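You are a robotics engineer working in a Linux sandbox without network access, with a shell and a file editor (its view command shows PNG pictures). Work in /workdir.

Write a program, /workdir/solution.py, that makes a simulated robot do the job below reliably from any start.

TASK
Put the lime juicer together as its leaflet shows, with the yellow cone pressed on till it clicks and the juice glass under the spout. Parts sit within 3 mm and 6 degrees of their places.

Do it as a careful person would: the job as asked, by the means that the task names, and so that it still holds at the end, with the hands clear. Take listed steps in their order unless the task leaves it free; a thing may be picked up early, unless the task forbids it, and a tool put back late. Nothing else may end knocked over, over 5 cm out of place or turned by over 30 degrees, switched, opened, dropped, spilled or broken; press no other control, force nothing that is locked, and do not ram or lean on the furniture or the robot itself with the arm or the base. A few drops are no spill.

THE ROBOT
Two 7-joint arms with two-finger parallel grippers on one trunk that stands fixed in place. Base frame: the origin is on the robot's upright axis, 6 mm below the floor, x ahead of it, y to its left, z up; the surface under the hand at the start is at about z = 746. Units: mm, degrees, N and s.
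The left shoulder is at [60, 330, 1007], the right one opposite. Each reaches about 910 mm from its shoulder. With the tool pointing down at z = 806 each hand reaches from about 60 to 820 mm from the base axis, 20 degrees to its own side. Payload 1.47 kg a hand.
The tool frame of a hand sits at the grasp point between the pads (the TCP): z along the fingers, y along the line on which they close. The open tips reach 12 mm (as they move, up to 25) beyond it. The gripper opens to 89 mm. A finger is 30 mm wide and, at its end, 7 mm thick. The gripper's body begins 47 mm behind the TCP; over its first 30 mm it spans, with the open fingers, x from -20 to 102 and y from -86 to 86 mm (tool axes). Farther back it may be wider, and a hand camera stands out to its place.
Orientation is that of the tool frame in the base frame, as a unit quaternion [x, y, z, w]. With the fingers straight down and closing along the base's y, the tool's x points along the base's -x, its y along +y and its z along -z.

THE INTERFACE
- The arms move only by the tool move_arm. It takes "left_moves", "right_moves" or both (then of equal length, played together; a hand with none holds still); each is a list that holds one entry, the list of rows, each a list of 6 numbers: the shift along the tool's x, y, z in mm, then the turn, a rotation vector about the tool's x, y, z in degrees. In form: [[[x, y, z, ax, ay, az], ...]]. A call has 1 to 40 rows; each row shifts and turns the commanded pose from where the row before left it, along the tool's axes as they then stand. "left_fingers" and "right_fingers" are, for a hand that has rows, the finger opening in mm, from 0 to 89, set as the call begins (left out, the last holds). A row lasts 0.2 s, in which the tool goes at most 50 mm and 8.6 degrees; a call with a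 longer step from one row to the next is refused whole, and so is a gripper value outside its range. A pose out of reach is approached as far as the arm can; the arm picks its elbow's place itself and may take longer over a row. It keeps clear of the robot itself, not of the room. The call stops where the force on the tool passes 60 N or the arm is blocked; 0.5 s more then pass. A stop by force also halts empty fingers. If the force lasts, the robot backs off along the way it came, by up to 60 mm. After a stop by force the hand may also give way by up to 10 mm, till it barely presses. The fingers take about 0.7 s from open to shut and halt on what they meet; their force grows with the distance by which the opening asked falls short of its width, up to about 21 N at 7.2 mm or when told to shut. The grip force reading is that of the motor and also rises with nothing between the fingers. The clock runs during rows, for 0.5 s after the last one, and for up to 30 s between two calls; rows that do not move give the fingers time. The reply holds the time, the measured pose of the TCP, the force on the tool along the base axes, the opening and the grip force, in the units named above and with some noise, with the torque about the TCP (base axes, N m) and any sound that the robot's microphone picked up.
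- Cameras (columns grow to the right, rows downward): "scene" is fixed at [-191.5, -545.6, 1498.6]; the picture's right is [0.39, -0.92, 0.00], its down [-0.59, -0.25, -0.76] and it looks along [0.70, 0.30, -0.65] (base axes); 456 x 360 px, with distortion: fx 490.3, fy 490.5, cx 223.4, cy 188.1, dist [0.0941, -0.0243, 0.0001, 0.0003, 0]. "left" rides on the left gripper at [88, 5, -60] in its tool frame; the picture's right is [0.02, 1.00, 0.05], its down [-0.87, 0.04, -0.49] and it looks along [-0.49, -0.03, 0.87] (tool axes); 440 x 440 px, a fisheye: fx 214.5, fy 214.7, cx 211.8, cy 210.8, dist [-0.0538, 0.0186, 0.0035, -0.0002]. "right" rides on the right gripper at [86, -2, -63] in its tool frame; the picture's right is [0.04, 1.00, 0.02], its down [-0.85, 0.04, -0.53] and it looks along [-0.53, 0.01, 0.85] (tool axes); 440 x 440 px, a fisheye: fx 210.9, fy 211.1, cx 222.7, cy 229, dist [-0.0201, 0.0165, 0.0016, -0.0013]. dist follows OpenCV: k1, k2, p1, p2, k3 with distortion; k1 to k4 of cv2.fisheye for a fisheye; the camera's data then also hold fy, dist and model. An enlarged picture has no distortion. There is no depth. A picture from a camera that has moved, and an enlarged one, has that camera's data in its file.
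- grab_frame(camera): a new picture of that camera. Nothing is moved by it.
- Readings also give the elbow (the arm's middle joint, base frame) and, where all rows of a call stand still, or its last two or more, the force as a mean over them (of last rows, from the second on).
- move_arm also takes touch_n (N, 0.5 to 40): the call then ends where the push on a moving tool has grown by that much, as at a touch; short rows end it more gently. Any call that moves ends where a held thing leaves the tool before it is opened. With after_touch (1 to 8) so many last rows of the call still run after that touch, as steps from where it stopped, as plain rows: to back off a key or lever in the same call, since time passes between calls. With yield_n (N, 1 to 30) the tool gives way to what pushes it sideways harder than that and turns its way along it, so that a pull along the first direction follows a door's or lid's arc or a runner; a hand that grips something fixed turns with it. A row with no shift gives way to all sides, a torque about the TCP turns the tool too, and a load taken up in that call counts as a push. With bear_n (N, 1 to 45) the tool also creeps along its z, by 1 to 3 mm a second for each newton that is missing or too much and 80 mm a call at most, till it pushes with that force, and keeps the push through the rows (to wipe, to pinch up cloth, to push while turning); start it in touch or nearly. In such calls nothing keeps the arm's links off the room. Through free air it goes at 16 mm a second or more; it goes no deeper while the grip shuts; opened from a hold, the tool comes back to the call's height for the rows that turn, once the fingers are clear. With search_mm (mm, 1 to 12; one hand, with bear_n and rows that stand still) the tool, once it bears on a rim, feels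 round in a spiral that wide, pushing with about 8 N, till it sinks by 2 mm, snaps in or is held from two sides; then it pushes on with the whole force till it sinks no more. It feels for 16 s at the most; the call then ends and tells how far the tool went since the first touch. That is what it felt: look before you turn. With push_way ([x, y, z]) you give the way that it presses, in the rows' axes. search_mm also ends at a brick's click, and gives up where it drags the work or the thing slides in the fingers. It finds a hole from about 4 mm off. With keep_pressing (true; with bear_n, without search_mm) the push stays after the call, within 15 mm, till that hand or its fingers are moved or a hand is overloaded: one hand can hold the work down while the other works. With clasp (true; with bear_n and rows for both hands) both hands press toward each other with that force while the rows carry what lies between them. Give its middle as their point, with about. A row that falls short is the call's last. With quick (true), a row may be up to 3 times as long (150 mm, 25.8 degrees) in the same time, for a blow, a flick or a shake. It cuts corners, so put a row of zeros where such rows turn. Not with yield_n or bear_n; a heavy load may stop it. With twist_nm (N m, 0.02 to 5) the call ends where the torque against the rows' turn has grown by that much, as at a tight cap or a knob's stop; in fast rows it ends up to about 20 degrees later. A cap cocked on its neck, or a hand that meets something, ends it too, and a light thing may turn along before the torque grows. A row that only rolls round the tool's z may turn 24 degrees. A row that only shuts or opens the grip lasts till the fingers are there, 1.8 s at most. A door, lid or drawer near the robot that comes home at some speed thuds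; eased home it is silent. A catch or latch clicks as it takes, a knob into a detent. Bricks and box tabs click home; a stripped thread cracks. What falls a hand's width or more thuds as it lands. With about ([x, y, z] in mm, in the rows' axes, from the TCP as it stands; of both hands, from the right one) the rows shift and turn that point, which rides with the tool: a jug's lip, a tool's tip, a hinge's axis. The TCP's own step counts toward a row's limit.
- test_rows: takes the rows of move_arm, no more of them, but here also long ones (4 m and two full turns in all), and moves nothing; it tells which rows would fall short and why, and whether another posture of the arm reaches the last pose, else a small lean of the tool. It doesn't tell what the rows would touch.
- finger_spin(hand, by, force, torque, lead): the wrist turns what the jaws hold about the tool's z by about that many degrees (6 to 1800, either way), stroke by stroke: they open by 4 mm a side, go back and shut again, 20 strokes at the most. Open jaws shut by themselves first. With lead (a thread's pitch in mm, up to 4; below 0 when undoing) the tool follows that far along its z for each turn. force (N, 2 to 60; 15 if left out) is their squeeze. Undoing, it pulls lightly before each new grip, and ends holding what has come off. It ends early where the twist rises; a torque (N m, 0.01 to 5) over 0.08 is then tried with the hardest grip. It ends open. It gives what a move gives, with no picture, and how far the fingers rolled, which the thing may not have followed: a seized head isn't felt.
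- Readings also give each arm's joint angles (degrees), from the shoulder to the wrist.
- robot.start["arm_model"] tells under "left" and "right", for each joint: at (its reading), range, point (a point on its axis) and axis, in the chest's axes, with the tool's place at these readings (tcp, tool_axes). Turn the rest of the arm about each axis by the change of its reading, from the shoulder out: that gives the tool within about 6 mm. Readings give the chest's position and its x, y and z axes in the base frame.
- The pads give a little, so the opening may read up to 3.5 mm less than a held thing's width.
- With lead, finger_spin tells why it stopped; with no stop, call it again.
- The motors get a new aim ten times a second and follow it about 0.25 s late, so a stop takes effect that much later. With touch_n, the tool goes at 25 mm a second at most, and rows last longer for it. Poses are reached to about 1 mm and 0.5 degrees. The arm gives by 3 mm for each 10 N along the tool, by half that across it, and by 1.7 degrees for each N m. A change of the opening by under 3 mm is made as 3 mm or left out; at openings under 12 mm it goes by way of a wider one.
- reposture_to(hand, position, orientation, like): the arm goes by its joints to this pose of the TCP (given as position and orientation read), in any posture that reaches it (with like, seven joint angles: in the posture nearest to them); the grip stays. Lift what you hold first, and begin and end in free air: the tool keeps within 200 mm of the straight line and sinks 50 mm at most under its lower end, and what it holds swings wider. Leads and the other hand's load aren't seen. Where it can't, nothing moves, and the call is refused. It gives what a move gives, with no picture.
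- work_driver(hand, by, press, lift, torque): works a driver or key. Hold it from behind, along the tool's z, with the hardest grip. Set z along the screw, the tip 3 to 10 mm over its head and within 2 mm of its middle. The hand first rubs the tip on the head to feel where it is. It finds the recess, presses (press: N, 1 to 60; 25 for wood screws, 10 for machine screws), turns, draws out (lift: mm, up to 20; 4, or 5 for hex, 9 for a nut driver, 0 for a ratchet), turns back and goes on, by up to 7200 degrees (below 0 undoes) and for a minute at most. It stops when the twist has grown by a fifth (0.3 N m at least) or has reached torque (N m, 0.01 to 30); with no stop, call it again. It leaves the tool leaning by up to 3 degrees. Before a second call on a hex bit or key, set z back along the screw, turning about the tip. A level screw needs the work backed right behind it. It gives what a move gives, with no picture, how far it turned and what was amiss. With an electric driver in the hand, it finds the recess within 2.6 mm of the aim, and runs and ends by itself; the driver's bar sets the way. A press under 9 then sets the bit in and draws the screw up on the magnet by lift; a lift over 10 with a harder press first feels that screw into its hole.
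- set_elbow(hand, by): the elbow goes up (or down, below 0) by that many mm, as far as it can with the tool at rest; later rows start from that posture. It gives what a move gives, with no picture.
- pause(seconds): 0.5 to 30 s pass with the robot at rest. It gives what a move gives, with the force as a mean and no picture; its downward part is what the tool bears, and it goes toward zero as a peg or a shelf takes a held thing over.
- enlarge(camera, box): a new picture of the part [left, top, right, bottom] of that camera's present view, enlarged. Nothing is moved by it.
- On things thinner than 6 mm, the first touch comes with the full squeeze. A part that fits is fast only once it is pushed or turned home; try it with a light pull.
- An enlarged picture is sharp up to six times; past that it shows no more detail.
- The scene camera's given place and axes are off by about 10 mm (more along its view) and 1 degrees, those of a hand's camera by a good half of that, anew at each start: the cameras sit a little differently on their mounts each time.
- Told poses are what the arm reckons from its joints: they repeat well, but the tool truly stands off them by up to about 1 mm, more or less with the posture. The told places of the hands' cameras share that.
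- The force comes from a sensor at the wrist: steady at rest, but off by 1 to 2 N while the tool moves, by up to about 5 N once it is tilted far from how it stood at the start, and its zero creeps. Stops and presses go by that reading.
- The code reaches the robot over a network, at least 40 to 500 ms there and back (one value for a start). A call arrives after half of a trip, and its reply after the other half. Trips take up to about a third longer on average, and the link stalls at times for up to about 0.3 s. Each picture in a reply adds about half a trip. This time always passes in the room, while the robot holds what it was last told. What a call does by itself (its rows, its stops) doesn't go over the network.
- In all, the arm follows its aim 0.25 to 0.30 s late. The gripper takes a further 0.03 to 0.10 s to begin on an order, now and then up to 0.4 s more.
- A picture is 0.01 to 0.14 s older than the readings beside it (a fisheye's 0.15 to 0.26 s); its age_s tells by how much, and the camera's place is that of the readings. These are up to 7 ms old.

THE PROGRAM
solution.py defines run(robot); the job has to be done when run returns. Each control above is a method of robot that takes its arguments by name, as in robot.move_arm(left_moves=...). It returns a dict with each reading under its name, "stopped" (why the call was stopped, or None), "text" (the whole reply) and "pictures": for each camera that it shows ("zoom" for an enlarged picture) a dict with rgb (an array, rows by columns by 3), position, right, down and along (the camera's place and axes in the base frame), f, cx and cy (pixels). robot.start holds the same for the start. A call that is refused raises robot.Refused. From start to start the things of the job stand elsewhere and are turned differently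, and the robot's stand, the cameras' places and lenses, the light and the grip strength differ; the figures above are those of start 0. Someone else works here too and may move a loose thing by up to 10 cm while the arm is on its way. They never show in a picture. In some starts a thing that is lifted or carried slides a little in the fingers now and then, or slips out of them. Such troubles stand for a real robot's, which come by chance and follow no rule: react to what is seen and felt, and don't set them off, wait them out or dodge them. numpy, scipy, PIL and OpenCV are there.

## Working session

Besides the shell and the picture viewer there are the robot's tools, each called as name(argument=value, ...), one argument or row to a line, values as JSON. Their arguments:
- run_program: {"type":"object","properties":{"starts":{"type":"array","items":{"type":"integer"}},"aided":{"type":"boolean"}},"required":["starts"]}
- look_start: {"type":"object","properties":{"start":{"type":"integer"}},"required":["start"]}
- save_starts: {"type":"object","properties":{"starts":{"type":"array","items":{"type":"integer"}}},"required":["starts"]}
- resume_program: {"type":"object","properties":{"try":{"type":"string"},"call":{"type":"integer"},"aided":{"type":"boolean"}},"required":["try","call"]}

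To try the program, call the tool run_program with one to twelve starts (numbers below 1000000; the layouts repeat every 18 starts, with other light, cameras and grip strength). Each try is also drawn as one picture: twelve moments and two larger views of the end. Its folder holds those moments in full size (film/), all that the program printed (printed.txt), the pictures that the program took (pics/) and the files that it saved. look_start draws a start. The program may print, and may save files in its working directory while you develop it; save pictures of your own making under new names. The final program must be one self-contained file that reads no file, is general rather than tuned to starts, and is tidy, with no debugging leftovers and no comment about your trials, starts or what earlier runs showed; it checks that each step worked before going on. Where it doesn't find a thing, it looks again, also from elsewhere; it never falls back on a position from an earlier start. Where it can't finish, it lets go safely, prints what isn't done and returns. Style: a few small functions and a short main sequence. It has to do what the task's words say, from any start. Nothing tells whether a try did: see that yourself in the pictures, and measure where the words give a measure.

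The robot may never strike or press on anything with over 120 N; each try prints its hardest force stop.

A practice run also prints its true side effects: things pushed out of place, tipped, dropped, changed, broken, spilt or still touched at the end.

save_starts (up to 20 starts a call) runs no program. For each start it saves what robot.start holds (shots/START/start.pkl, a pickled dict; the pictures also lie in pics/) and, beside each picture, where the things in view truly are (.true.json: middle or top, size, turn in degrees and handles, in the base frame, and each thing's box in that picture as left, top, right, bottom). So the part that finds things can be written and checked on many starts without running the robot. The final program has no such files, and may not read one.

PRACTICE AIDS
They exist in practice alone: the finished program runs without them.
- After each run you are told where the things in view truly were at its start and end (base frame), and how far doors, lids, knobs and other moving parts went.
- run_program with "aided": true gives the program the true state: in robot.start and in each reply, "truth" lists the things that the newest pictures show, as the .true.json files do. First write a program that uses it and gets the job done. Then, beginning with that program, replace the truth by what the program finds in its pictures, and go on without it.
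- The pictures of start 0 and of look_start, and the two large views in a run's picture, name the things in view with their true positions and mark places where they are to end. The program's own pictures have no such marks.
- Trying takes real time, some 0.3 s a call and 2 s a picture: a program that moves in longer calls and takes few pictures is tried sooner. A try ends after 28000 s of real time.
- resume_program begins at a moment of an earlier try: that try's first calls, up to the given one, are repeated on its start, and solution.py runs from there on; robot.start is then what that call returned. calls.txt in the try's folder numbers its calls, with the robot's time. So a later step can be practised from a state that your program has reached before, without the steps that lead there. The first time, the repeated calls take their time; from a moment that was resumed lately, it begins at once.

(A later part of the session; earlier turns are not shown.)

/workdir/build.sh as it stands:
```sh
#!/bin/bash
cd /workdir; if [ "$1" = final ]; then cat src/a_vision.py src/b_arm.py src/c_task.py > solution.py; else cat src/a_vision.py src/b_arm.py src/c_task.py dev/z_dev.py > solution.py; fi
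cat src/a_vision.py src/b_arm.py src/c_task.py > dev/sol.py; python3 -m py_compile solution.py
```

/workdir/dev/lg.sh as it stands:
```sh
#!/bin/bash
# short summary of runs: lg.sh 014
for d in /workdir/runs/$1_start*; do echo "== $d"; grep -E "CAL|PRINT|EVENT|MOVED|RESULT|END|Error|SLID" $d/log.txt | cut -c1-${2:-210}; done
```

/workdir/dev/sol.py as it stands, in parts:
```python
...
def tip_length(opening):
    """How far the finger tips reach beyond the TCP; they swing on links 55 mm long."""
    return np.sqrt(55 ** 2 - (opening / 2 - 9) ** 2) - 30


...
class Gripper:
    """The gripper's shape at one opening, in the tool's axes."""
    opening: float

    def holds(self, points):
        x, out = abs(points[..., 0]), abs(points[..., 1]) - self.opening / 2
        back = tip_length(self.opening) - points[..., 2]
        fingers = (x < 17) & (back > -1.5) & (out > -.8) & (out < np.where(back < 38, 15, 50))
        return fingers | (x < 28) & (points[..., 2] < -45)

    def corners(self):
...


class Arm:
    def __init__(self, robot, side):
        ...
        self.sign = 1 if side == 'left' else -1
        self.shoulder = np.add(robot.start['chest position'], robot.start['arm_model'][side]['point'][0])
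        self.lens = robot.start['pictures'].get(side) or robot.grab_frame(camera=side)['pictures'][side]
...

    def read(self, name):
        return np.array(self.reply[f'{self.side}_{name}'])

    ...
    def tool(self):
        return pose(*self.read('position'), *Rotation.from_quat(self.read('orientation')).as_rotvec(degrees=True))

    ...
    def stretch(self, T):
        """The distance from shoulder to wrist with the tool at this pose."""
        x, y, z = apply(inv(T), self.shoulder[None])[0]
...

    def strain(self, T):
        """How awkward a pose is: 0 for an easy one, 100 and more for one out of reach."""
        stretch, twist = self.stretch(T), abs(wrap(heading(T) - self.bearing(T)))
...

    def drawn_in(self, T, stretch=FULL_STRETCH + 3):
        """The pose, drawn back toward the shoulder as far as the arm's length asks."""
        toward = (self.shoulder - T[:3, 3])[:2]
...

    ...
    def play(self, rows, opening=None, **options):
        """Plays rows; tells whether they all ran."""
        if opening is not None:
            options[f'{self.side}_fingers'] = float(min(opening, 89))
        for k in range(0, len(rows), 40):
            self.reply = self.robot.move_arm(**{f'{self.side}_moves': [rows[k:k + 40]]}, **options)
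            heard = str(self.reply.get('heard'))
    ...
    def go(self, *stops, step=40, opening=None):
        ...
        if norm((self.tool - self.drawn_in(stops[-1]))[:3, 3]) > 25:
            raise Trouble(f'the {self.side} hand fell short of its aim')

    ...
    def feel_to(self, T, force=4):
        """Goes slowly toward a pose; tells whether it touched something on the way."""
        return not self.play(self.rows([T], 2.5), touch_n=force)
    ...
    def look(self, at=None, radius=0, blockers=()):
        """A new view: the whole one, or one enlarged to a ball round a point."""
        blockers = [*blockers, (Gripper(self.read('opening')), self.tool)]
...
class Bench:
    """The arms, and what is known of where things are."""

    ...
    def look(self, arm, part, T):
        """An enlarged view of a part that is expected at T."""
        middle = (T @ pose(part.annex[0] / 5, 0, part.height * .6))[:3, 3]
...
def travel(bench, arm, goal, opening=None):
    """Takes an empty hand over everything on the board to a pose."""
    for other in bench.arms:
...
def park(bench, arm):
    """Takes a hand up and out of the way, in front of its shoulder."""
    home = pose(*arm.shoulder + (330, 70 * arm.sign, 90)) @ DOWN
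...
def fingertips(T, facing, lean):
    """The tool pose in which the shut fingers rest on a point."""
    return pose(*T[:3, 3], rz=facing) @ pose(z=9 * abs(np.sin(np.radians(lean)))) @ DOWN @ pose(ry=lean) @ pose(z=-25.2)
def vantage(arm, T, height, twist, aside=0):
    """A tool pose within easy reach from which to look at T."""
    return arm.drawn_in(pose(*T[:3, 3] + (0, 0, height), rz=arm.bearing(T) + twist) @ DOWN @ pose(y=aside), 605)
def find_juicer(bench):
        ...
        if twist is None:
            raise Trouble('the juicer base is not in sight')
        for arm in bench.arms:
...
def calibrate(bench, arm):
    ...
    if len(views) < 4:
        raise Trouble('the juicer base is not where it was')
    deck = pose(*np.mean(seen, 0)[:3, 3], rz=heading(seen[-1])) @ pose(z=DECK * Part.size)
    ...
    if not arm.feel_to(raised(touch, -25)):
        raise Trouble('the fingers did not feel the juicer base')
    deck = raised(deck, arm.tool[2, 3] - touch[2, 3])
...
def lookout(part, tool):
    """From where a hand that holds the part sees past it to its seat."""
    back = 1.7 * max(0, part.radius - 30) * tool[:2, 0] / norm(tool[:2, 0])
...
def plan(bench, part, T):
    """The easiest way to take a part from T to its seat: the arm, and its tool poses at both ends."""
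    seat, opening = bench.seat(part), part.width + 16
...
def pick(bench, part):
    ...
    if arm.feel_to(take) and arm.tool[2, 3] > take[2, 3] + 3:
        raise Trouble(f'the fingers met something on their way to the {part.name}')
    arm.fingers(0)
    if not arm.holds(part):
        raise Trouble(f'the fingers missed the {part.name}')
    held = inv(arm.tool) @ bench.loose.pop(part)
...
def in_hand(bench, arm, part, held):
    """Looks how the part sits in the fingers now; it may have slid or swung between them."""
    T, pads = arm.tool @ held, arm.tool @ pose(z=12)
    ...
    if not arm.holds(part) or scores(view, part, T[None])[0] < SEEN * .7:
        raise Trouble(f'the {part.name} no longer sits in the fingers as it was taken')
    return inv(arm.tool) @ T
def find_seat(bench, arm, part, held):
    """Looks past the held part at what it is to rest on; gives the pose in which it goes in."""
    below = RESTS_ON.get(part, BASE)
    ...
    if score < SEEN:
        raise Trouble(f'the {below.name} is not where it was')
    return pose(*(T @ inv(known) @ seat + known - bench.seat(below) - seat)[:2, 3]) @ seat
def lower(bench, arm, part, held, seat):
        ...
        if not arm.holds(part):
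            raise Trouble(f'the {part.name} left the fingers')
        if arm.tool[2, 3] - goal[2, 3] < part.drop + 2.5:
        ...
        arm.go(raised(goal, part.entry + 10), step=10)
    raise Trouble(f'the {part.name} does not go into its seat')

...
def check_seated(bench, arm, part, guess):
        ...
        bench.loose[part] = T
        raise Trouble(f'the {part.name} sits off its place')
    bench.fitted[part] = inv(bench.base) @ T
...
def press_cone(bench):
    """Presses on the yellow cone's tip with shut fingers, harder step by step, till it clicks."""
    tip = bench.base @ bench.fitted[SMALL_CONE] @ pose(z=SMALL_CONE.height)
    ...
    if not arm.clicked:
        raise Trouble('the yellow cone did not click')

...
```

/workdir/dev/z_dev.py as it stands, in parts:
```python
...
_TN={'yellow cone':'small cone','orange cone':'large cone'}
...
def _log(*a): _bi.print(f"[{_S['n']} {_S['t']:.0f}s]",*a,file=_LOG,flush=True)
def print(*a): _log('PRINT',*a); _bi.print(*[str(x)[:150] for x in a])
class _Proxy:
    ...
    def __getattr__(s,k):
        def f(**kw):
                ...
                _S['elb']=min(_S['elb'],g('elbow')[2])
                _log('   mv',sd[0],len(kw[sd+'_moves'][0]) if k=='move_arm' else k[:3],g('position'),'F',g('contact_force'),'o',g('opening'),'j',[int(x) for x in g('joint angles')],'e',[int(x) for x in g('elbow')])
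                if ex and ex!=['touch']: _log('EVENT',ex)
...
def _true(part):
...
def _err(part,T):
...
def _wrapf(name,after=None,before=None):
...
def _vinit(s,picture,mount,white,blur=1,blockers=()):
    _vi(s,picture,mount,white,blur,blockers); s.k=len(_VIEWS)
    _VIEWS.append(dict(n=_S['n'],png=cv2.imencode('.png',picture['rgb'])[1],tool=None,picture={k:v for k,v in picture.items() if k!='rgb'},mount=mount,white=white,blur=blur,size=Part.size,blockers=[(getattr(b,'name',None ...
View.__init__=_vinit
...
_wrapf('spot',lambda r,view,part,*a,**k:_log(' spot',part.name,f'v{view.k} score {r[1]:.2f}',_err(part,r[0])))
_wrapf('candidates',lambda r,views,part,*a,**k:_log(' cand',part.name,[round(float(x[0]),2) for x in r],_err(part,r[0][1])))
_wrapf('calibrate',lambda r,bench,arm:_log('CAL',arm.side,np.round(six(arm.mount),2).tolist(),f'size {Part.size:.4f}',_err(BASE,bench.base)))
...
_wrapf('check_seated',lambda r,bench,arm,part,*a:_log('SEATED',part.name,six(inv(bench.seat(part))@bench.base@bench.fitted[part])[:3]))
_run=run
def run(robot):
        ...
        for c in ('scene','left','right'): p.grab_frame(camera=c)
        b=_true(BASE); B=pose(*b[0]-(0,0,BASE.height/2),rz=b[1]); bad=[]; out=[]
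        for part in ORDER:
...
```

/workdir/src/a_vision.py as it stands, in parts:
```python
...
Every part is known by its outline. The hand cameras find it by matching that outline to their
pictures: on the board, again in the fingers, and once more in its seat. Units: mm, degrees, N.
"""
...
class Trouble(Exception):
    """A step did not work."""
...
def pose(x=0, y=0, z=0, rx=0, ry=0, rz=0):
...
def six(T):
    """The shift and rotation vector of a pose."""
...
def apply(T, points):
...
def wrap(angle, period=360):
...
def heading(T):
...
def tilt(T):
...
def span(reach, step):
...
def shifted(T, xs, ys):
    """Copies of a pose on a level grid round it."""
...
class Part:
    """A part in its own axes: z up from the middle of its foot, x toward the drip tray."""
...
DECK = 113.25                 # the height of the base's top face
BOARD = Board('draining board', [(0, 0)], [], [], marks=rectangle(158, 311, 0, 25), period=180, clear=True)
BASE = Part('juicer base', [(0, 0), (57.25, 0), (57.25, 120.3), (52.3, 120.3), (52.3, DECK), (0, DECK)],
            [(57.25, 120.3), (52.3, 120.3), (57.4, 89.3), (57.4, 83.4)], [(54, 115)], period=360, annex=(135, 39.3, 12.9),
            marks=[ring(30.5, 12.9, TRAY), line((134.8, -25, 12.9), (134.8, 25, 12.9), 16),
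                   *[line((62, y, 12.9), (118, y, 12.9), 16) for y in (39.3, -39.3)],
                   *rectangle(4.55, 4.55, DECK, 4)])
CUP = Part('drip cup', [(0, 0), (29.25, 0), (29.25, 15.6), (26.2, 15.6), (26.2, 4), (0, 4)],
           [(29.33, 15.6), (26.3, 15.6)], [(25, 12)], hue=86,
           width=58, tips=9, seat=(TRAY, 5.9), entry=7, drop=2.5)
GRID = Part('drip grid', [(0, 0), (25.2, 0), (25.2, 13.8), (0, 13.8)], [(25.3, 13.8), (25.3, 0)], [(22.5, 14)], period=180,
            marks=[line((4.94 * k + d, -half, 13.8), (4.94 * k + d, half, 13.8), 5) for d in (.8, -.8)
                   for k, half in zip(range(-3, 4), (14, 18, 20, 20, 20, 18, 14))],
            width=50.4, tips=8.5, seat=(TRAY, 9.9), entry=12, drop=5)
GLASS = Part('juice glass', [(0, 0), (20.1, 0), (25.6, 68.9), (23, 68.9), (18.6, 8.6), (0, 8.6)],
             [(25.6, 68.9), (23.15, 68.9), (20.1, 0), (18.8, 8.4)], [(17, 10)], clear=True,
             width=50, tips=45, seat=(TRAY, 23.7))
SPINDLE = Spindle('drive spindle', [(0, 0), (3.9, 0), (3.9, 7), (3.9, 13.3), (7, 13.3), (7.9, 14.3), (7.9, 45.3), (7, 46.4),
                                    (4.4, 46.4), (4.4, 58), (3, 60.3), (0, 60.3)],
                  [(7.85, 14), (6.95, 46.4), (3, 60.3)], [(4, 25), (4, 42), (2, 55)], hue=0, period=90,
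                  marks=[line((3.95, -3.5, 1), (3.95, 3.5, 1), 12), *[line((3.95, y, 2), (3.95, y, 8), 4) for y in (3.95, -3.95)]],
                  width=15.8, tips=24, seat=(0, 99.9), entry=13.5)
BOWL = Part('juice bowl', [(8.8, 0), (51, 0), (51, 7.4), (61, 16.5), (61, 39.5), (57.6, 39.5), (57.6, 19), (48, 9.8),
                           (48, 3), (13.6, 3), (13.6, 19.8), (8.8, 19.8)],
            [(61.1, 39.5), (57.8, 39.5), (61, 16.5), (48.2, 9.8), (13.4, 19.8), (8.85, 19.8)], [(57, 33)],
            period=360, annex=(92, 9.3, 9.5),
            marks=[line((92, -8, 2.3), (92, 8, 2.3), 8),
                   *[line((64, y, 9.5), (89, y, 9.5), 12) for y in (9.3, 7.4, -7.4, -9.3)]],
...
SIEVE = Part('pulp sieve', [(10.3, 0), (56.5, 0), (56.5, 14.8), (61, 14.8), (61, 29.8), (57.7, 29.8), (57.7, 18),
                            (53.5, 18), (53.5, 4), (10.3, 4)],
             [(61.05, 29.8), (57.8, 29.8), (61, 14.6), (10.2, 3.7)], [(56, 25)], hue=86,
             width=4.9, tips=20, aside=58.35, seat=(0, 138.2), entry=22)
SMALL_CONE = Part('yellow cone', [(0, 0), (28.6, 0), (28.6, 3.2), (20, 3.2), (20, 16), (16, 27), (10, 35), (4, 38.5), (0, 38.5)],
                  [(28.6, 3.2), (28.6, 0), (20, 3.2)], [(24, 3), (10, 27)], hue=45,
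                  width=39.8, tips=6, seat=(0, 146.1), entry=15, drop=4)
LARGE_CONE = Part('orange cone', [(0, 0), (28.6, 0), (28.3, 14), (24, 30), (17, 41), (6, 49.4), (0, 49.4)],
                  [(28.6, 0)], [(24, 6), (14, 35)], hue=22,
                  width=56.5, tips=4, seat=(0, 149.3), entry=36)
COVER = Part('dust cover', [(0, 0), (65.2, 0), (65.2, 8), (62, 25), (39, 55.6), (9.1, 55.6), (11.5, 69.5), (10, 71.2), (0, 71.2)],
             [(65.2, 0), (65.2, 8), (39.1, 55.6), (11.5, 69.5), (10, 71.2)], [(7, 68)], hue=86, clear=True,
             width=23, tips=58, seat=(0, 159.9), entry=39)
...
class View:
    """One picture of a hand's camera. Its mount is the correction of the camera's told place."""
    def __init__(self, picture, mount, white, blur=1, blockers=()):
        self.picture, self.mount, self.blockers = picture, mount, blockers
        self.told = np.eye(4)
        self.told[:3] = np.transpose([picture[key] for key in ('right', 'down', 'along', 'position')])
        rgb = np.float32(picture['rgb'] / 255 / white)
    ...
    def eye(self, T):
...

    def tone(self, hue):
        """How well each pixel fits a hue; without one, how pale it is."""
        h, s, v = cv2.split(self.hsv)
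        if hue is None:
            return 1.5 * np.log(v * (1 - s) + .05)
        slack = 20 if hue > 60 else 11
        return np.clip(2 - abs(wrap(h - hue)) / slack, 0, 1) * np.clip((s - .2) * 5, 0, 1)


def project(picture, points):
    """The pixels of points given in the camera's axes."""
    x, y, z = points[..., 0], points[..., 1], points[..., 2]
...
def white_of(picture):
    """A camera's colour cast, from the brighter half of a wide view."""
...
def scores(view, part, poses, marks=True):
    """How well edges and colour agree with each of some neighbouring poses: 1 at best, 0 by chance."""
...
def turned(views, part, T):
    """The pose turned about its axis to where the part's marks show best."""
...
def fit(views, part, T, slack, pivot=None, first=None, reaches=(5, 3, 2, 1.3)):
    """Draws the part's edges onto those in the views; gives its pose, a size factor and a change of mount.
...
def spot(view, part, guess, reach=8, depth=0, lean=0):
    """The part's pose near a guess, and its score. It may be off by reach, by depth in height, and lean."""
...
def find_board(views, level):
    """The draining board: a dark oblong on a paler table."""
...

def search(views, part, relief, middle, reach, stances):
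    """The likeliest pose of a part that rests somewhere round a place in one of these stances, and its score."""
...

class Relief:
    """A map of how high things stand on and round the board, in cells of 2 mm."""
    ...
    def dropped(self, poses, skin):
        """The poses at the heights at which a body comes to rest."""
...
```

```bash
cd /workdir && python3 - <<'EOF'
p='src/a_vision.py'; s=open(p).read()
a=s.index('def search('); b=s.index('class Relief')
s=s[:a]+'''def agreed(views, part, poses, marks=True):
    """Scores over several views, of which one may be blocked."""
    each = np.sort([scores(view, part, poses, marks) for view in views], 0)
    return each[len(views) > 2:].mean(0)


def stances(part):
    """The ways in which a part that fell may lean or lie."""
    step, most = (12, 50) if part.radius > 50 else (18, 130)
    return [pose(rx=lean * np.cos(a), ry=lean * np.sin(a)) for lean in [*range(0, most, step), 180]
            for a in np.linspace(0, 2 * np.pi, int(360 / step * np.sin(np.radians(lean))) + 1, endpoint=False)]


def search(views, part, relief, middle, reach, fallen=False):
    """The likeliest pose of a part that rests within a reach (x, y) of a place, and its score."""
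    skin, found = part.skin(6) * (1 - 2.5 / part.radius, 1 - 2.5 / part.radius, 1), []
    for stance, x, y in product(stances(part) if fallen else [pose()], span(reach[0], 65), span(reach[1], 65)):
        tile = relief.dropped(middle @ shifted(pose(x, y) @ stance, span(32, 2.9), span(32, 2.9)), skin)
        worth = agreed(views, part, tile, marks=False) - .3 * (tile[:, 2, 3] > relief.board[2, 3] + 2) * (not fallen)
        found.append((worth.max(), tile[worth.argmax()]))
    found.sort(key=lambda entry: -entry[0])
    best = [fit(views, part, T, (3, 3, 4, 8, 8) if fallen else (3, 3))[0] for _, T in found[:16 if fallen else 2]]
    best = [turned(views, part, T) if part.period > 90 else T for T in best]
    return max(((T, agreed(views, part, T[None])[0]) for T in best), key=lambda entry: entry[1])


'''+s[b:]
s=s.replace('''    def tone(self, hue):
        """How well each pixel fits a hue; without one, how pale it is."""
        h, s, v = cv2.split(self.hsv)
        if hue is None:
            return 1.5 * np.log(v * (1 - s) + .05)
        slack = 20 if hue > 60 else 11
        return np.clip(2 - abs(wrap(h - hue)) / slack, 0, 1) * np.clip((s - .2) * 5, 0, 1)
''','''    def tone(self, hue):
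        """How well each pixel fits a hue; without one, how pale it is."""
        if hue not in self.tones:
            h, s, v = cv2.split(self.hsv)
            if hue is None:
                self.tones[hue] = 1.5 * np.log(v * (1 - s) + .05)
            else:
                slack = 20 if hue > 60 else 11
                self.tones[hue] = np.clip(2 - abs(wrap(h - hue)) / slack, 0, 1) * np.clip((s - .2) * 5, 0, 1)
        return self.tones[hue]
''').replace("self.picture, self.mount, self.blockers = picture, mount, blockers","self.picture, self.mount, self.blockers, self.tones = picture, mount, blockers, {}")
open(p,'w').write(s)
EOF
cat > src/b_arm.py <<'EOF'


# ---------------------------------------------------------------- the arms

DOWN = pose(rx=180)           # fingers down, camera toward +x
STILL = [0.0] * 6
FULL_STRETCH = 640            # from shoulder to wrist


def tip_length(opening):
    """How far the finger tips reach beyond the TCP; they swing on links 55 mm long."""
    return np.sqrt(55 ** 2 - (opening / 2 - 9) ** 2) - 29.7


def raised(T, by):
    return pose(z=by) @ T


def at_least(T, height):
    return raised(T, max(0, height - T[2, 3]))


def backed(tool, by):
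    """The tool pose drawn upward along the faces of its fingers."""
    up = (0, 0, 1) - tool[2, 1] * tool[:3, 1]
    return pose(*by * up / norm(up)) @ tool


@dataclass
class Gripper:
    """The gripper's shape at one opening, in the tool's axes."""
    opening: float

    def holds(self, points):
        x, out = abs(points[..., 0]), abs(points[..., 1]) - self.opening / 2
        back = tip_length(self.opening) - points[..., 2]
        fingers = (x < 17) & (back > -1.5) & (out > -.8) & (out < np.where(back < 38, 15, 50))
        return fingers | (x < 28) & (points[..., 2] < -45)

    def skin(self):
        half, tip = self.opening / 2, tip_length(self.opening)
        corners = [(15, half, tip), (15, half + 7, tip), (8, half + 14, tip - 9), (15, half + 20, tip - 42),
                   (8, half + 50, -55), (22, 50, -50), (25, 0, -50), (30, 30, -100), (38, 30, -150), (45, 40, -280)]
        edge = np.vstack([np.linspace(a, b, 4, endpoint=False) for a, b in zip(corners, corners[1:])])
        camera = [(x, y, z) for x, z in ((78, -68), (87, -63), (95, -58), (110, -82)) for y in span(16, 8)]
        return np.vstack([*[edge * (x, y, 1) for x, y in product(span(1, .5), (1, -1))], camera])


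class Arm:
    def __init__(self, robot, side):
        self.robot, self.side, self.reply = robot, side, robot.start
        self.sign = 1 if side == 'left' else -1
        self.shoulder = np.add(robot.start['chest position'], robot.start['arm_model'][side]['point'][0])
        self.offset = np.zeros(3)  # makes its reckoning agree with the other arm's
        self.aim = self.tool       # the commanded pose, from which rows count
        self.lens = robot.start['pictures'][side]
        self.mount, self.white = np.eye(4), white_of(self.lens)
        self.first_view = View(self.lens, self.mount, self.white)
        self.bracket = inv(self.tool) @ self.first_view.told
        self.clicked = False

    def read(self, name):
        return np.array(self.reply[f'{self.side}_{name}'])

    @property
    def tool(self):
        return pose(*self.read('position') + self.offset, *Rotation.from_quat(self.read('orientation')).as_rotvec(degrees=True))

    def bearing(self, T):
        x, y, _ = T[:3, 3] - self.shoulder
        return np.degrees(np.arctan2(y, x))

    def twist(self, T):
        """How far the wrist is turned from its middle with the tool at this pose."""
        return wrap(heading(T) - self.bearing(T))

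    def stretch(self, T):
        """The distance from shoulder to wrist with the tool at this pose."""
        x, y, z = (self.shoulder - T[:3, 3]) @ T[:3, :3]
        return np.hypot(np.hypot(x, y) - 76, z + 247)

    def strain(self, T):
        """How awkward a pose is: 0 for an easy one, 100 and more for one out of reach."""
        stretch, lean = self.stretch(T), 180 - tilt(T)
        return (100 * (stretch > FULL_STRETCH or lean > 60) + (max(0, stretch - 595) / 18) ** 2
                + (max(0, 280 - stretch) / 25) ** 2 + (self.twist(T) / 150) ** 10 + (lean / 14) ** 2)

    def drawn_in(self, T, stretch=FULL_STRETCH + 3):
        """The pose, drawn back toward the shoulder as far as the arm's length asks."""
        toward = (self.shoulder - T[:3, 3])[:2]
        for _ in range(int(norm(toward))):
            if self.stretch(T) <= stretch:
                break
            T = pose(*toward / norm(toward)) @ T
        return T

    def way(self, stops, step):
        """Poses from here through these stops; the wrist turns the way that keeps it off its end stop."""
        poses = [self.aim]
        wrist = self.sign * self.read('joint angles')[6]
        twist = wrist + wrap(self.twist(self.aim) - wrist)
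        for stop in stops:
            start, goal = poses[-1], self.twist(stop)
            if abs(goal) > 165 and goal * twist < 0:
                goal += 360 * np.sign(twist)
            spin, twist = goal + self.bearing(stop) - twist - self.bearing(start), goal
            shift = (stop - start)[:3, 3]
            rest = six(inv(start) @ pose(rz=-spin) @ stop)[3:]
            n = int(max(norm(shift) / step, (abs(spin) + norm(rest)) / 8)) + 1
            poses += [pose(*start[:3, 3] + shift * t, rz=spin * t) @ pose(0, 0, 0, *six(start)[3:]) @ pose(0, 0, 0, *rest * t)
                      for t in np.arange(1, n + 1) / n]
        return np.array([self.aim, *map(self.drawn_in, poses[1:])])

    def rows(self, stops, step):
        poses = self.way(stops, step)
        return [six(inv(a) @ b).tolist() for a, b in zip(poses, poses[1:])]

    def note(self, reply, aim):
        """Takes in the reply to a move; tells whether the move ran to its end."""
        self.reply = reply
        self.clicked |= any(sound in str(reply.get('heard')) for sound in ('snap', 'click'))
        give = 2.5 + .4 * norm(self.read('contact_force'))
        self.aim = self.tool if reply['stopped'] or norm(six(inv(aim) @ self.tool)) > give else aim
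        return not reply['stopped']

    def play(self, rows, opening=None, **options):
        """Plays rows; tells whether they all ran."""
        if opening is not None:
            options[f'{self.side}_fingers'] = float(min(opening, 89))
        for k in range(0, len(rows), 40):
            aim = self.aim
            for row in rows[k:k + 40]:
                aim = aim @ pose(*row)
            if not self.note(self.robot.move_arm(**{f'{self.side}_moves': [rows[k:k + 40]]}, **options), aim):
                return False
        return True

    def go(self, *stops, step=36, opening=None):
        if not self.play(self.rows(stops, step) + [STILL], opening):
            raise Trouble(self.reply['stopped'])
        if norm((self.tool - self.drawn_in(stops[-1]))[:3, 3]) > 25:
            raise Trouble(f'the {self.side} hand fell short of its aim')

    def swing(self, T):
        """Goes to about this pose by the joints, and ends with the elbow on top, clear of the room."""
        T = self.drawn_in(T, 610)
        twist = np.clip(self.twist(T), -155, 155)
        T = pose(*T[:3, 3], rz=twist - self.twist(T)) @ pose(*-T[:3, 3]) @ T
        reply = self.robot.reposture_to(
            hand=self.side, position=(T[:3, 3] - self.offset).tolist(),
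            orientation=Rotation.from_matrix(T[:3, :3]).as_quat().tolist(),
            like=[float(-self.sign * self.bearing(T @ pose(z=-247))), 0, 0, 90, 0, 90, float(self.sign * twist)])
        if not self.note(reply, T):
            raise Trouble(reply['stopped'])

    def feel_to(self, T):
        """Goes slowly toward a pose; tells whether it touched something on the way."""
        return not self.play(self.rows([T], 2.5), touch_n=4)

    def fingers(self, opening):
        self.play([STILL] * 3, opening)

    def grips(self):
        """Whether the shut fingers have something between them."""
        return self.read('opening') > 1.5

    def rise(self, height):
        if self.tool[2, 3] < height - 5:
            self.go(at_least(self.tool, height), step=30)

    def look(self, at=None, radius=0, blockers=()):
        """A new view: the whole one, or one enlarged to a ball round a point."""
        picture, blur = None, 1
        if at is not None:
            centre = apply(inv(self.tool @ self.bracket @ self.mount), at[None])[0]
            middle = project(self.lens, centre)
            half = np.clip(self.lens['f'] * np.arctan(radius / norm(centre)), 37, 150)
            if norm(middle - (self.lens['cx'], self.lens['cy'])) + half < 230:
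                box = np.clip([middle - half, middle + half], 0, self.lens['rgb'].shape[1::-1])
                picture = self.robot.enlarge(camera=self.side, box=[int(v) for v in box.flat])['pictures']['zoom']
                blur = max(1.5, .5 * picture['f'] / norm(centre))
        picture = picture or self.robot.grab_frame(camera=self.side)['pictures'][self.side]
        return View({**picture, 'position': picture['position'] + self.offset}, self.mount, self.white, blur,
                    [*blockers, (Gripper(self.read('opening')), self.tool)])
EOF
cat > src/c_task.py <<'EOF'


# ---------------------------------------------------------------- the work place

ORDER = [CUP, GRID, SPINDLE, GLASS, BOWL, SIEVE, SMALL_CONE, LARGE_CONE, COVER]
RESTS_ON = {GRID: CUP, GLASS: GRID, SIEVE: BOWL, SMALL_CONE: SPINDLE, LARGE_CONE: SMALL_CONE, COVER: SIEVE}
PLAINEST_FIRST = [SIEVE, BOWL, LARGE_CONE, SMALL_CONE, CUP, COVER, SPINDLE, GRID, GLASS]
WHOLE_BOARD, WHOLE_TABLE = (130, 260), (200, 400)
SEEN = .33                    # the least score of a part that is really there


class Bench:
    """The arms, and what is known of where things are."""

    def __init__(self, robot):
        self.arms = [Arm(robot, 'left'), Arm(robot, 'right')]
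        self.workers = []     # the arms that reach the juicer, once their cameras are calibrated
        self.board = self.base = None
        self.loose = {}       # poses of the parts still to be fitted
        self.lost = {}        # where the missing ones were last
        self.fitted = {}      # poses of the fitted parts, in the juicer's axes

    def things(self, without=None):
        poses = {BASE: self.base, **self.loose, **{part: self.base @ T for part, T in self.fitted.items()}}
        return {part: T for part, T in poses.items() if part is not without}

    def relief(self, without=None):
        return Relief(self.board, self.things(without))

    def top(self):
        return max(T[2, 3] + part.height for part, T in self.things().items())

    def seat(self, part):
        return self.base @ pose(part.seat[0] * part.size, 0, part.seat[1] * part.size)

    def nearest(self, T):
        return min(self.workers, key=lambda arm: norm(T[:3, 3] - arm.shoulder))

    def clicked(self):
        return any(arm.clicked for arm in self.arms)

    def look(self, arm, part, T):
        """An enlarged view of a part that is expected at T."""
        out = part.annex[0] / 7
        near = [(other, at) for other, at in self.things().items() if norm((at - T)[:2, 3]) < 150]
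        return arm.look((T @ pose(out, 0, part.height * .6))[:3, 3], np.hypot(part.radius, part.height / 2) + out + 12, near)


def park(bench, arm):
    """Takes a hand up and out of the way, in front of its shoulder."""
    home = pose(*arm.shoulder + (330, 70 * arm.sign, 90)) @ DOWN
    if norm((arm.tool - home)[:3, 3]) > 30:
        arm.rise(bench.top() + 85)
        arm.swing(home)


def travel(bench, arm, goal, opening=None):
    """Takes an empty hand over everything on the board to a pose."""
    for other in bench.arms:
        if other is not arm:
            park(bench, other)
    if norm((goal - arm.tool)[:2, 3]) > 25 or norm(six(inv(arm.tool) @ goal)[3:]) > 30:
        arm.rise(bench.top() + 85)
        arm.swing(at_least(goal, bench.top() + 85))
    if not np.allclose(arm.aim, goal) or opening is not None and abs(arm.read('opening') - opening) > 3:
        arm.go(at_least(goal, min(arm.tool[2, 3], bench.top() + 45)), goal, opening=opening)


def carry(bench, arm, part, held, goal):
    """Takes a held part over whatever stands in its way."""
    way = arm.way([goal], 15)
    points = apply(way, np.vstack([Gripper(part.width).skin(), apply(held, part.skin(8))]))
    gaps = np.minimum(bench.relief().gaps(points, 24), points[..., 2] - bench.board[2, 3] - 65)
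    height = max((way[:, 2, 3] - gaps.min(1)).max() + 25, goal[2, 3])
    arm.go(at_least(arm.tool, height), at_least(goal, height), goal, step=30)


# ---------------------------------------------------------------- finding things

def vantage(arm, T, height, twist, aside=0):
    """A tool pose within easy reach from which to look at T."""
    return arm.drawn_in(pose(*T[:3, 3] + (0, 0, height), rz=arm.bearing(T) + twist) @ DOWN @ pose(y=aside), 605)


def look_round(bench, T):
    """Views of a place from four sides."""
    arm, views = bench.nearest(T), []
    for twist in np.array([135, 45, -45, -135]) * (1 if arm.twist(arm.tool) > 0 else -1):
        travel(bench, arm, at_least(vantage(arm, T, 190, twist), bench.top() + 85), opening=89)
        views.append(arm.look(T[:3, 3], 160))
    return views


def find_juicer(bench):
    """Finds board and juicer base roughly; if they don't show from where the hands are, from other places."""
    views = [arm.first_view for arm in bench.arms] if bench.board is None else []
    for twist in (110, -110, 0, None):
        if views:
            bench.board, size = find_board(views, bench.arms[0].shoulder[2] - 255)
            bench.base, score = search(views, BASE, Relief(bench.board, {}), bench.board, WHOLE_BOARD)
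            if score > SEEN:
                Part.size *= size
                return
        if twist is None:
            raise Trouble('the juicer base is not in sight')
        for arm in bench.arms:
            park(bench, arm)
            arm.swing(vantage(arm, pose(*arm.shoulder + (420, -120 * arm.sign, 0)), 100, twist * arm.sign))
        views = [arm.look() for arm in bench.arms]


def fingertips(T, facing, lean):
    """The tool pose in which the shut fingers rest on a point."""
    return (pose(*T[:3, 3], rz=facing) @ pose(z=9 * abs(np.sin(np.radians(lean)))) @ DOWN
            @ pose(ry=lean) @ pose(z=-tip_length(0)))


def feel_deck(bench, arm, deck):
    """The pose of the base's top face with its height found by touch."""
    touch = min((fingertips(deck, arm.bearing(deck), lean) for lean in (0, 10, 20)), key=arm.strain)
    travel(bench, arm, raised(touch, 25), opening=0)
    felt = arm.feel_to(raised(touch, -25))
    deck = raised(deck, arm.tool[2, 3] - touch[2, 3])
    arm.go(raised(touch, 40))
    if not felt:
        raise Trouble('the fingers did not feel the juicer base')
    return deck


def calibrate(bench, arm):
    """Looks at the juicer base from all round and feels it; corrects the camera's mount and gives the base's pose."""
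    views, seen = [], []
    way = 1 if arm.twist(arm.tool) > 0 else -1
    for twist, height, aside in ((140, 300, 0), (100, 220, 50), (20, 290, -70), (-40, 220, 60), (-130, 250, -60)):
        travel(bench, arm, vantage(arm, bench.base, height, twist * way, aside), opening=89)
        views.append(bench.look(arm, BASE, bench.base))
        seen.append(spot(views[-1], BASE, seen[-1] if seen else bench.base, 21, 16 if seen else 32)[0])
        if scores(views[-1], BASE, seen[-1][None]) < SEEN:
            raise Trouble('the juicer base is not where it was')
    deck = feel_deck(bench, arm, pose(*np.mean(seen, 0)[:3, 3], rz=heading(seen[-1])) @ pose(z=DECK * Part.size))
    base, size, mount = fit(views, BASE, deck @ pose(z=-DECK * Part.size), (20, 20, 0, 0, 0, 3, .04, 6, 6, 6, .7, .7, .7),
                            pivot=deck, first=seen, reaches=(3, 3, 2, 2, 1.3, 1))
    Part.size *= size
    for view in views:
        view.mount = arm.mount @ mount
    if min(scores(view, BASE, base[None]) for view in views) < 1.6 * SEEN:
        raise Trouble('the juicer base moved while it was looked at')
    arm.mount = arm.mount @ mount
    return base


def survey(bench):
    """Looks over the whole board for the parts that are still loose; gives the views."""
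    views = []
    for y, twist in ((-210, 120), (-110, -120), (110, 120), (210, -120)):
        over = bench.board @ pose(20, y)
        arm = bench.nearest(over)
        travel(bench, arm, at_least(vantage(arm, over, 260, twist), bench.top() + 85), opening=89)
        views.append(arm.look())
    bench.board = fit(views, BOARD, raised(bench.board, bench.base[2, 3] - bench.board[2, 3]),
                      (10, 10, 0, 0, 0, 2), reaches=(10, 5, 3, 2))[0]
    bench.loose = {}
    for part in PLAINEST_FIRST:
        if part not in bench.fitted:
            T, score = search(views, part, bench.relief(), bench.board, WHOLE_BOARD)
            if score > SEEN * .7:
                bench.loose[part] = T
    return views


def get_ready(bench):
    """Finds the juicer, calibrates the arms that reach it, and finds the parts."""
    find_juicer(bench)
    arms = sorted(bench.arms, key=lambda arm: arm.stretch(bench.base @ DOWN))
    arms = [arm for arm in arms if arm is arms[0] or arm.stretch(raised(bench.base, 200) @ DOWN) < FULL_STRETCH + 90]
    bench.base = calibrate(bench, arms[0])
    for arm in arms[1:]:
        size, deck = Part.size, raised(bench.base, DECK * Part.size)
        offset = (deck - raised(calibrate(bench, arm), DECK * Part.size))[:3, 3]
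        if norm(offset) > 4:
            raise Trouble('the juicer base moved while it was looked at')
        arm.offset, arm.aim = arm.offset + offset, pose(*offset) @ arm.aim
        Part.size = (Part.size + size) / 2
        bench.base = raised(deck, -DECK * Part.size)
    bench.workers = arms
    survey(bench)


def hunt(bench, views, part, middle, reach):
    """A part's pose in the views, standing on the board or else fallen, and its score."""
    relief = bench.relief(without=part)
    upright = search(views, part, relief, middle, np.add(reach, 65))
    if upright[1] > 2 * SEEN:
        return upright
    fallen = search(views, part, relief, middle, reach, fallen=True)
    return fallen if fallen[1] > upright[1] + .03 else upright


def places_to_look(bench, part):
    if part in bench.lost:
        yield bench.lost.pop(part)
    views = survey(bench)
    if part in bench.loose:
        yield bench.loose.pop(part)
    yield hunt(bench, views, part, bench.board, WHOLE_TABLE)[0]


def find_again(bench, part):
    """Looks for a missing part: round where it was last, then all over the board, then all over the table."""
    for T in places_to_look(bench, part):
        place = pose(*T[:2, 3], (T[2, 3] + bench.board[2, 3]) / 2)
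        T, score = hunt(bench, look_round(bench, place), part, place, (65, 65))
        if score > 1.3 * SEEN:
            bench.loose[part] = T
            return
    raise Trouble(f'the {part.name} is not in sight')


def inspect(bench):
    """Looks whether the juicer and its uppermost parts still stand as they were left."""
    views = look_round(bench, bench.base @ pose(30, 0, 70))
    top = next((part for part in (SIEVE, BOWL) if part in bench.fitted), BASE)
    known = bench.things()[top]
    level = Relief(raised(bench.board, known[2, 3] - bench.board[2, 3]), {})
    T, score = search(views, top, level, known, (130, 130))
    if score > SEEN and norm((T - known)[:2, 3]) > 2:
        base = turned(views, BASE, pose(*(T - known)[:2, 3]) @ bench.base)
        bench.base = fit(views, BASE, base, (.3, .3, 0, 0, 0, 2))[0]
    for stack in ([GLASS, GRID, CUP], [COVER, LARGE_CONE, SMALL_CONE, SIEVE, BOWL, SPINDLE]):
        for part in [part for part in stack if part in bench.fitted][:1]:
            T = fit(views, part, bench.things()[part], (1, 1))[0]
            if agreed(views, part, T[None]) < SEEN * .8 or not seated(bench, part, T):
                bench.lost[part] = bench.base @ bench.fitted.pop(part)


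# ---------------------------------------------------------------- choosing a grip

def grip_pose(part, facing, lean, side):
    """The tool's pose in the axes of the gripped part; a steep lean keeps the tips off the table under a lying part."""
    height = part.tips * part.size + 5 + 9 * abs(np.sin(np.radians(lean)))
    shy = max(0, 16 - part.width / 2) * np.sign(lean) * (abs(lean) > 35)
    return (pose(rz=facing) @ pose(-shy, side * part.aside * part.size, height) @ DOWN
            @ pose(ry=lean) @ pose(z=5 - tip_length(part.width * part.size)))


def lookout(part, tool):
    """From where a hand that holds the part sees past it to its seat."""
    back = 1.7 * max(0, part.radius - 30) * tool[:2, 0] / norm(tool[:2, 0])
    return pose(*-back, max(75, part.entry + 35)) @ tool


def crowding(relief, tools, opening):
    """How close the gripper comes to other things at each of these poses; 0 if it is well clear."""
    skin = Gripper(opening).skin()
    points, back = apply(tools, skin), tip_length(opening) - skin[:, 2]
    return sum(cost * (relief.gaps(points, margin) < np.minimum(margin, back / 4 - 1)).any(1)
               for margin, cost in ((0, 40), (2, 10), (4, 3), (8, 1), (12, .5)))


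def plan(bench, part, T):
    """The easiest way to take a part from T to its seat: the arm, and its tool poses at both ends."""
    relief, opening = bench.relief(without=part), part.width + 16
    facings = np.arange(0, 360, 10)
    misfit = 500 * (np.subtract.outer(facings, facings) % (part.period or 10) > 0)
    options = []
    for arm, lean, side in product(bench.workers, (0, -7, 7, -14, 14, -21, 21, -30, 30, -45, 45), (1, -1)[:1 + (part.aside > 0)]):
        grips = np.array([grip_pose(part, facing, lean, side) for facing in facings])
        takes, puts = T @ grips, bench.seat(part) @ grips
        take_cost = crowding(relief, takes, opening) + [
            max(arm.strain(tool), arm.strain(raised(tool, 70))) - .2 * (norm(six(inv(arm.tool) @ tool)[3:]) < 10) for tool in takes]
        put_cost = crowding(relief, raised(puts, part.drop + 1), opening - 3) + [
            max(arm.strain(tool), arm.strain(lookout(part, tool))) for tool in puts]
        turn = np.subtract.outer([arm.twist(tool) for tool in takes], [arm.twist(tool) for tool in puts])
        cost = np.add.outer(take_cost, put_cost) + misfit + abs(turn) / 120
        i, j = np.unravel_index(cost.argmin(), cost.shape)
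        options.append((cost[i, j], arm, takes[i], puts[j]))
    cost, arm, take, put = min(options, key=lambda option: option[0])
    if cost > 100:
        raise Trouble(f'no hand can take the {part.name} as it lies')
    return arm, take, put


# ---------------------------------------------------------------- fitting one part

def sight(bench, arm, part, T, lean):
    """The exact pose of a part that is expected at T, under the hand."""
    view = bench.look(arm, part, T)
    T, score = spot(view, part, T, lean=lean)
    if part is GRID:
        T, score = spot(view, part, turned([view], part, T), 0, lean=lean)
    if score < SEEN:
        raise Trouble(f'the {part.name} is not where it should be')
    return T


def seated(bench, part, T):
    off = inv(bench.seat(part)) @ T
    turn = wrap(heading(off), part.period) if part.period > 90 else 0
    return norm(off[:2, 3]) < 2.7 and abs(off[2, 3]) < 3.5 and tilt(off) < 2 + 60 / part.radius and abs(turn) < 5.5


def hover(bench, part):
    """Goes over a loose part and looks at it closely. Gives the arm, the part's pose and the tool poses planned."""
    T = bench.lost[part] = bench.loose.pop(part)
    for _ in range(3):
        arm, take, put = plan(bench, part, T)
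        travel(bench, arm, backed(take, part.height - part.tips + 37), opening=part.width + 16)
        change = sight(bench, arm, part, T, lean=2 * (tilt(T) > .1)) @ inv(T)
        T, take = change @ T, change @ take
        if norm(six(change)[3:]) < 8:
            break
    return arm, T, take, put


def pick(arm, part, T, take):
    """Takes a part up; gives its pose in the tool's axes."""
    arm.go(backed(take, part.height - part.tips + 12))
    if arm.feel_to(take) and arm.tool[2, 3] > take[2, 3] + 3 + part.drop:
        raise Trouble(f'the fingers met something on their way to the {part.name}')
    arm.fingers(0)
    if abs(arm.read('opening') - part.width * part.size) > 2.5 + part.width / 15:
        let_go(arm, part)
        raise Trouble(f'the fingers missed the {part.name}')
    return inv(arm.tool) @ T


def in_hand(bench, arm, part, held):
    """Looks how the part sits in the fingers now; it may have slid or swung between them."""
    T, pads = arm.tool @ held, arm.tool @ pose(z=12)
    view = bench.look(arm, part, T)
    slides = np.array(list(product(span(9, 1.5), span(12, 1.5), span(15, 3))))
    poses = np.array([pads @ pose(x, 0, z, ry=swing) @ inv(pads) @ T for x, z, swing in slides])
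    slid = poses[np.argmax(scores(view, part, poses) - norm(slides, axis=1) / 200)]
    slid = fit([view], part, slid, (2, .4, 2, .7, 2, 0, .005), pivot=pads)[0]
    firm = fit([view], part, T, (.3, .4, .05, .2, .2, 0, .02), pivot=pads)[0]
    T = slid if scores(view, part, slid[None]) > scores(view, part, firm[None]) + .04 else firm
    if part is SPINDLE:
        T = pose(*T[:3, 3]) @ pose(0, 0, 0, *six(fit([view], part, turned([view], part, T), (.5, .5, .5, 0, 0, 10))[0])[3:])
    if scores(view, part, T[None]) < SEEN * .7 or not arm.grips():
        raise Trouble(f'the {part.name} no longer sits in the fingers as it was taken')
    return inv(arm.tool) @ T


def find_seat(bench, arm, part, held):
    """Looks past the held part at what it is to rest on; gives the pose in which it goes in."""
    below = RESTS_ON.get(part, BASE)
    known, seat = bench.things()[below], bench.seat(part)
    blockers = [*bench.things().items(), (part, arm.tool @ held)]
    view = arm.look(seat[:3, 3], 80 if below is BASE else below.radius + 25, blockers)
    T, score = spot(view, below, known, 5)
    if score < SEEN or norm((T - known)[:2, 3]) > 3:
        raise Trouble(f'the {below.name} is not where it was')
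    shift = (T @ pose(*(inv(bench.seat(below)) @ seat)[:3, 3]) - seat)[:2, 3]
    return pose(*shift * (1 if below in (BASE, SPINDLE) else .7)) @ seat


def lower(bench, arm, part, held, seat):
    """Lowers the held part into its seat by touch; where it catches, looks again and tries close by."""
    for x, y in [(0, 0), (0, 0), (1, 0), (-1, 0), (0, 1), (0, -1), (1, 1), (-1, -1), (-1, 1), (1, -1), (2, 0), (-2, 0)]:
        held = in_hand(bench, arm, part, held)
        turn = heading(inv(seat) @ arm.tool @ held)
        turn -= wrap(turn, part.period) if part.period else 0
        goal = pose(*.8 * arm.tool[:2, :2] @ (x, y)) @ seat @ pose(rz=turn) @ inv(held)
        arm.go(raised(goal, part.entry + 4), step=10)
        arm.feel_to(raised(goal, -4))
        if not arm.grips():
            raise Trouble(f'the {part.name} left the fingers')
        if arm.tool[2, 3] - goal[2, 3] < part.drop + 2.5:
            return seat @ pose(rz=turn)
        arm.go(raised(goal, part.entry + 10), step=10)
    raise Trouble(f'the {part.name} does not go into its seat')


def let_go(arm, part):
    arm.fingers(part.width + 13)
    arm.go(backed(arm.tool, part.height - part.tips + 30), step=12)


def put_back(bench, arm, part, held, take):
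    carry(bench, arm, part, held, backed(take, 40))
    arm.feel_to(backed(take, -3))
    let_go(arm, part)


def move_to_seat(bench, part):
    """Takes a part to its seat, unless it turns out to be there; gives the pose in which it then shows."""
    arm, T, take, put = hover(bench, part)
    if seated(bench, part, T):
        return T
    if part is GLASS and BOWL in bench.fitted:
        put = pose(*40 * bench.base[:2, 0]) @ put
    held = pick(arm, part, T, take)
    try:
        arm.go(backed(arm.tool, 25), step=6)
        carry(bench, arm, part, held, lookout(part, put))
        seat = find_seat(bench, arm, part, held)
        arm.go(raised(put, part.entry + 22), step=20)
        T = bench.lost[part] = lower(bench, arm, part, held, seat)
    except Trouble:
        if arm.grips():
            put_back(bench, arm, part, held, take)
        else:
            bench.lost[part] = arm.tool @ held
        raise
    let_go(arm, part)
    return sight(bench, arm, part, T, lean=2 * (part not in (SPINDLE, SMALL_CONE, LARGE_CONE)))


def fit_part(bench, part):
    if part not in bench.loose:
        find_again(bench, part)
    T = move_to_seat(bench, part)
    if not (seated(bench, part, T) or part is SMALL_CONE and bench.clicked()):
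        raise Trouble(f'the {part.name} sits off its place')
    bench.fitted[part] = inv(bench.base) @ T


def press_cone(bench):
    """Presses on the yellow cone's tip with shut fingers, harder step by step, till it clicks."""
    tip = bench.things()[SMALL_CONE] @ pose(z=SMALL_CONE.height)
    options = [(arm, fingertips(tip, facing, lean)) for arm, lean, facing in product(bench.workers, span(15, 5), span(180, 15))]
    arm, tool = min(options, key=lambda o: o[0].strain(raised(o[1], 15)) + (180 - tilt(o[1])) / 3 + o[0].stretch(o[1]) / 500)
    travel(bench, arm, raised(tool, 25), opening=0)
    arm.go(raised(tool, 8), step=10)
    zero = arm.read('contact_force')
    arm.feel_to(raised(tool, -6))
    for _ in range(25):
        force = arm.read('contact_force') - zero
        if arm.clicked or norm(force) > 51:
            break
        arm.play(arm.rows([pose(*.15 * force[:2], -1.2) @ arm.aim], 4) + [STILL] * 2)
    arm.go(raised(tool, 50), step=5)
    if not arm.clicked:
        raise Trouble('the yellow cone did not click')


# ---------------------------------------------------------------- the job

def assemble(bench):
    """Does whatever is still to be done, in the leaflet's order."""
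    for part in ORDER:
        if part not in bench.fitted:
            fit_part(bench, part)
        if part is SMALL_CONE and not bench.clicked():
            press_cone(bench)


def undone(bench):
    missing = [f'the {part.name} is not in its place' for part in ORDER if part not in bench.fitted]
    return missing + ['the yellow cone has not clicked'] * (not bench.clicked())


def run(robot):
    bench = Bench(robot)
    for _ in range(10):
        try:
            (inspect if bench.workers else get_ready)(bench)
            if not undone(bench):
                break
            assemble(bench)
        except (Trouble, robot.Refused) as trouble:
            print(f'Setback: {trouble}.')
    for arm in bench.arms:
        try:
            park(bench, arm)
        except (Trouble, robot.Refused) as trouble:
            print(f'The {arm.side} hand could not withdraw: {trouble}.')
    print('Not done: ' + '; '.join(undone(bench)) + '.' if undone(bench) else 'The juicer is together.')
EOF
python3 - <<'EOF'
p='dev/z_dev.py'; s=open(p).read()
a=s.index("_wrapf('candidates'"); b=s.index("_run=run")
s=s[:a]+'''_wrapf('search',lambda r,views,part,*a,**k:_log(' search',part.name,'fallen' if k else '',f'v{views[0].k}.. {r[1]:.2f} cpu {_time.process_time()-_S["c"]:.0f}',_err(part,r[0])),lambda *a,**k:_S.update(c=_time.process_time()))
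_wrapf('calibrate',lambda r,bench,arm:_log('CAL',arm.side,np.round(six(arm.mount),1).tolist(),f'size {Part.size:.4f} min {min(v["uses"][-1][2] for v in _VIEWS[-5:]):.2f}',_err(BASE,r)))
def _a_in(r,bench,arm,part,held):
    c=six(pose(z=-12)@r@inv(held)@pose(z=12))
    _log(' in_hand' if norm(c[[0,2,4]])<1.5 else 'SLID',part.name,f"v{len(_VIEWS)-1} slid/firm/used {[round(float(u[2]),2) for u in _VIEWS[-1]['uses'][-3:]]}",'change',c,_err(part,arm.tool@r))
_wrapf('in_hand',_a_in,lambda bench,arm,part,held:_S.update(hand=(arm.tool,held)))
_wrapf('plan',lambda r,bench,part,*a:_log('PLAN',part.name,r[0].side,*[f'| psi {r[0].twist(t):.0f} lean {180-tilt(t):.0f} str {r[0].stretch(t):.0f}' for t in r[1:3]],'crowd',crowding(bench.relief(part),np.array([r[1],raised(r[2],part.drop+1)]),part.width+16)),lambda bench,part,*a:_S.update(part=_TN.get(part.name,part.name)))
_wrapf('lower',lambda r,bench,arm,part,held,seat:_log(' lowered',part.name,'tries',len(_VIEWS)-_S['v0'],(arm.tool@held-seat)[:3,3]),lambda *a:_S.update(v0=len(_VIEWS)))
_wrapf('seated',lambda r,bench,part,T:norm((T-bench.seat(part))[:3,3])<30 and _log(' seated' if r else 'UNSEATED',part.name,six(inv(bench.seat(part))@T)[:3],f't{tilt(T):.1f}'))
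_wrapf('inspect',lambda r,bench:_log('INSPECT',[(n,np.round(sorted(float([u for u in v['uses'] if u[0]==n][-1][2]) for v in _VIEWS[-4:]),2).tolist()) for n in {u[0] for u in _VIEWS[-1]['uses']}]))
_TS=[1.0,.983,.972,.987,1.012,.956,1.01,1.008,1.002,.989,.946,.95]
'''+s[b:]
s=s.replace("tool=None,","hand=_S.pop('hand',None),")
s=s.replace("        b=_true(BASE); B=","        Part.size=sum(_TR['juicer base']['size']+_TR['dust cover']['size']+_TR['juice bowl']['size'])/1076.85\n        b=_true(BASE); B=")
open(p,'w').write(s)
EOF
sed -i 's/|SLID"/|SLID|UNSEAT|INSPECT"/' dev/lg.sh
./build.sh
```

```text
(no output)
```

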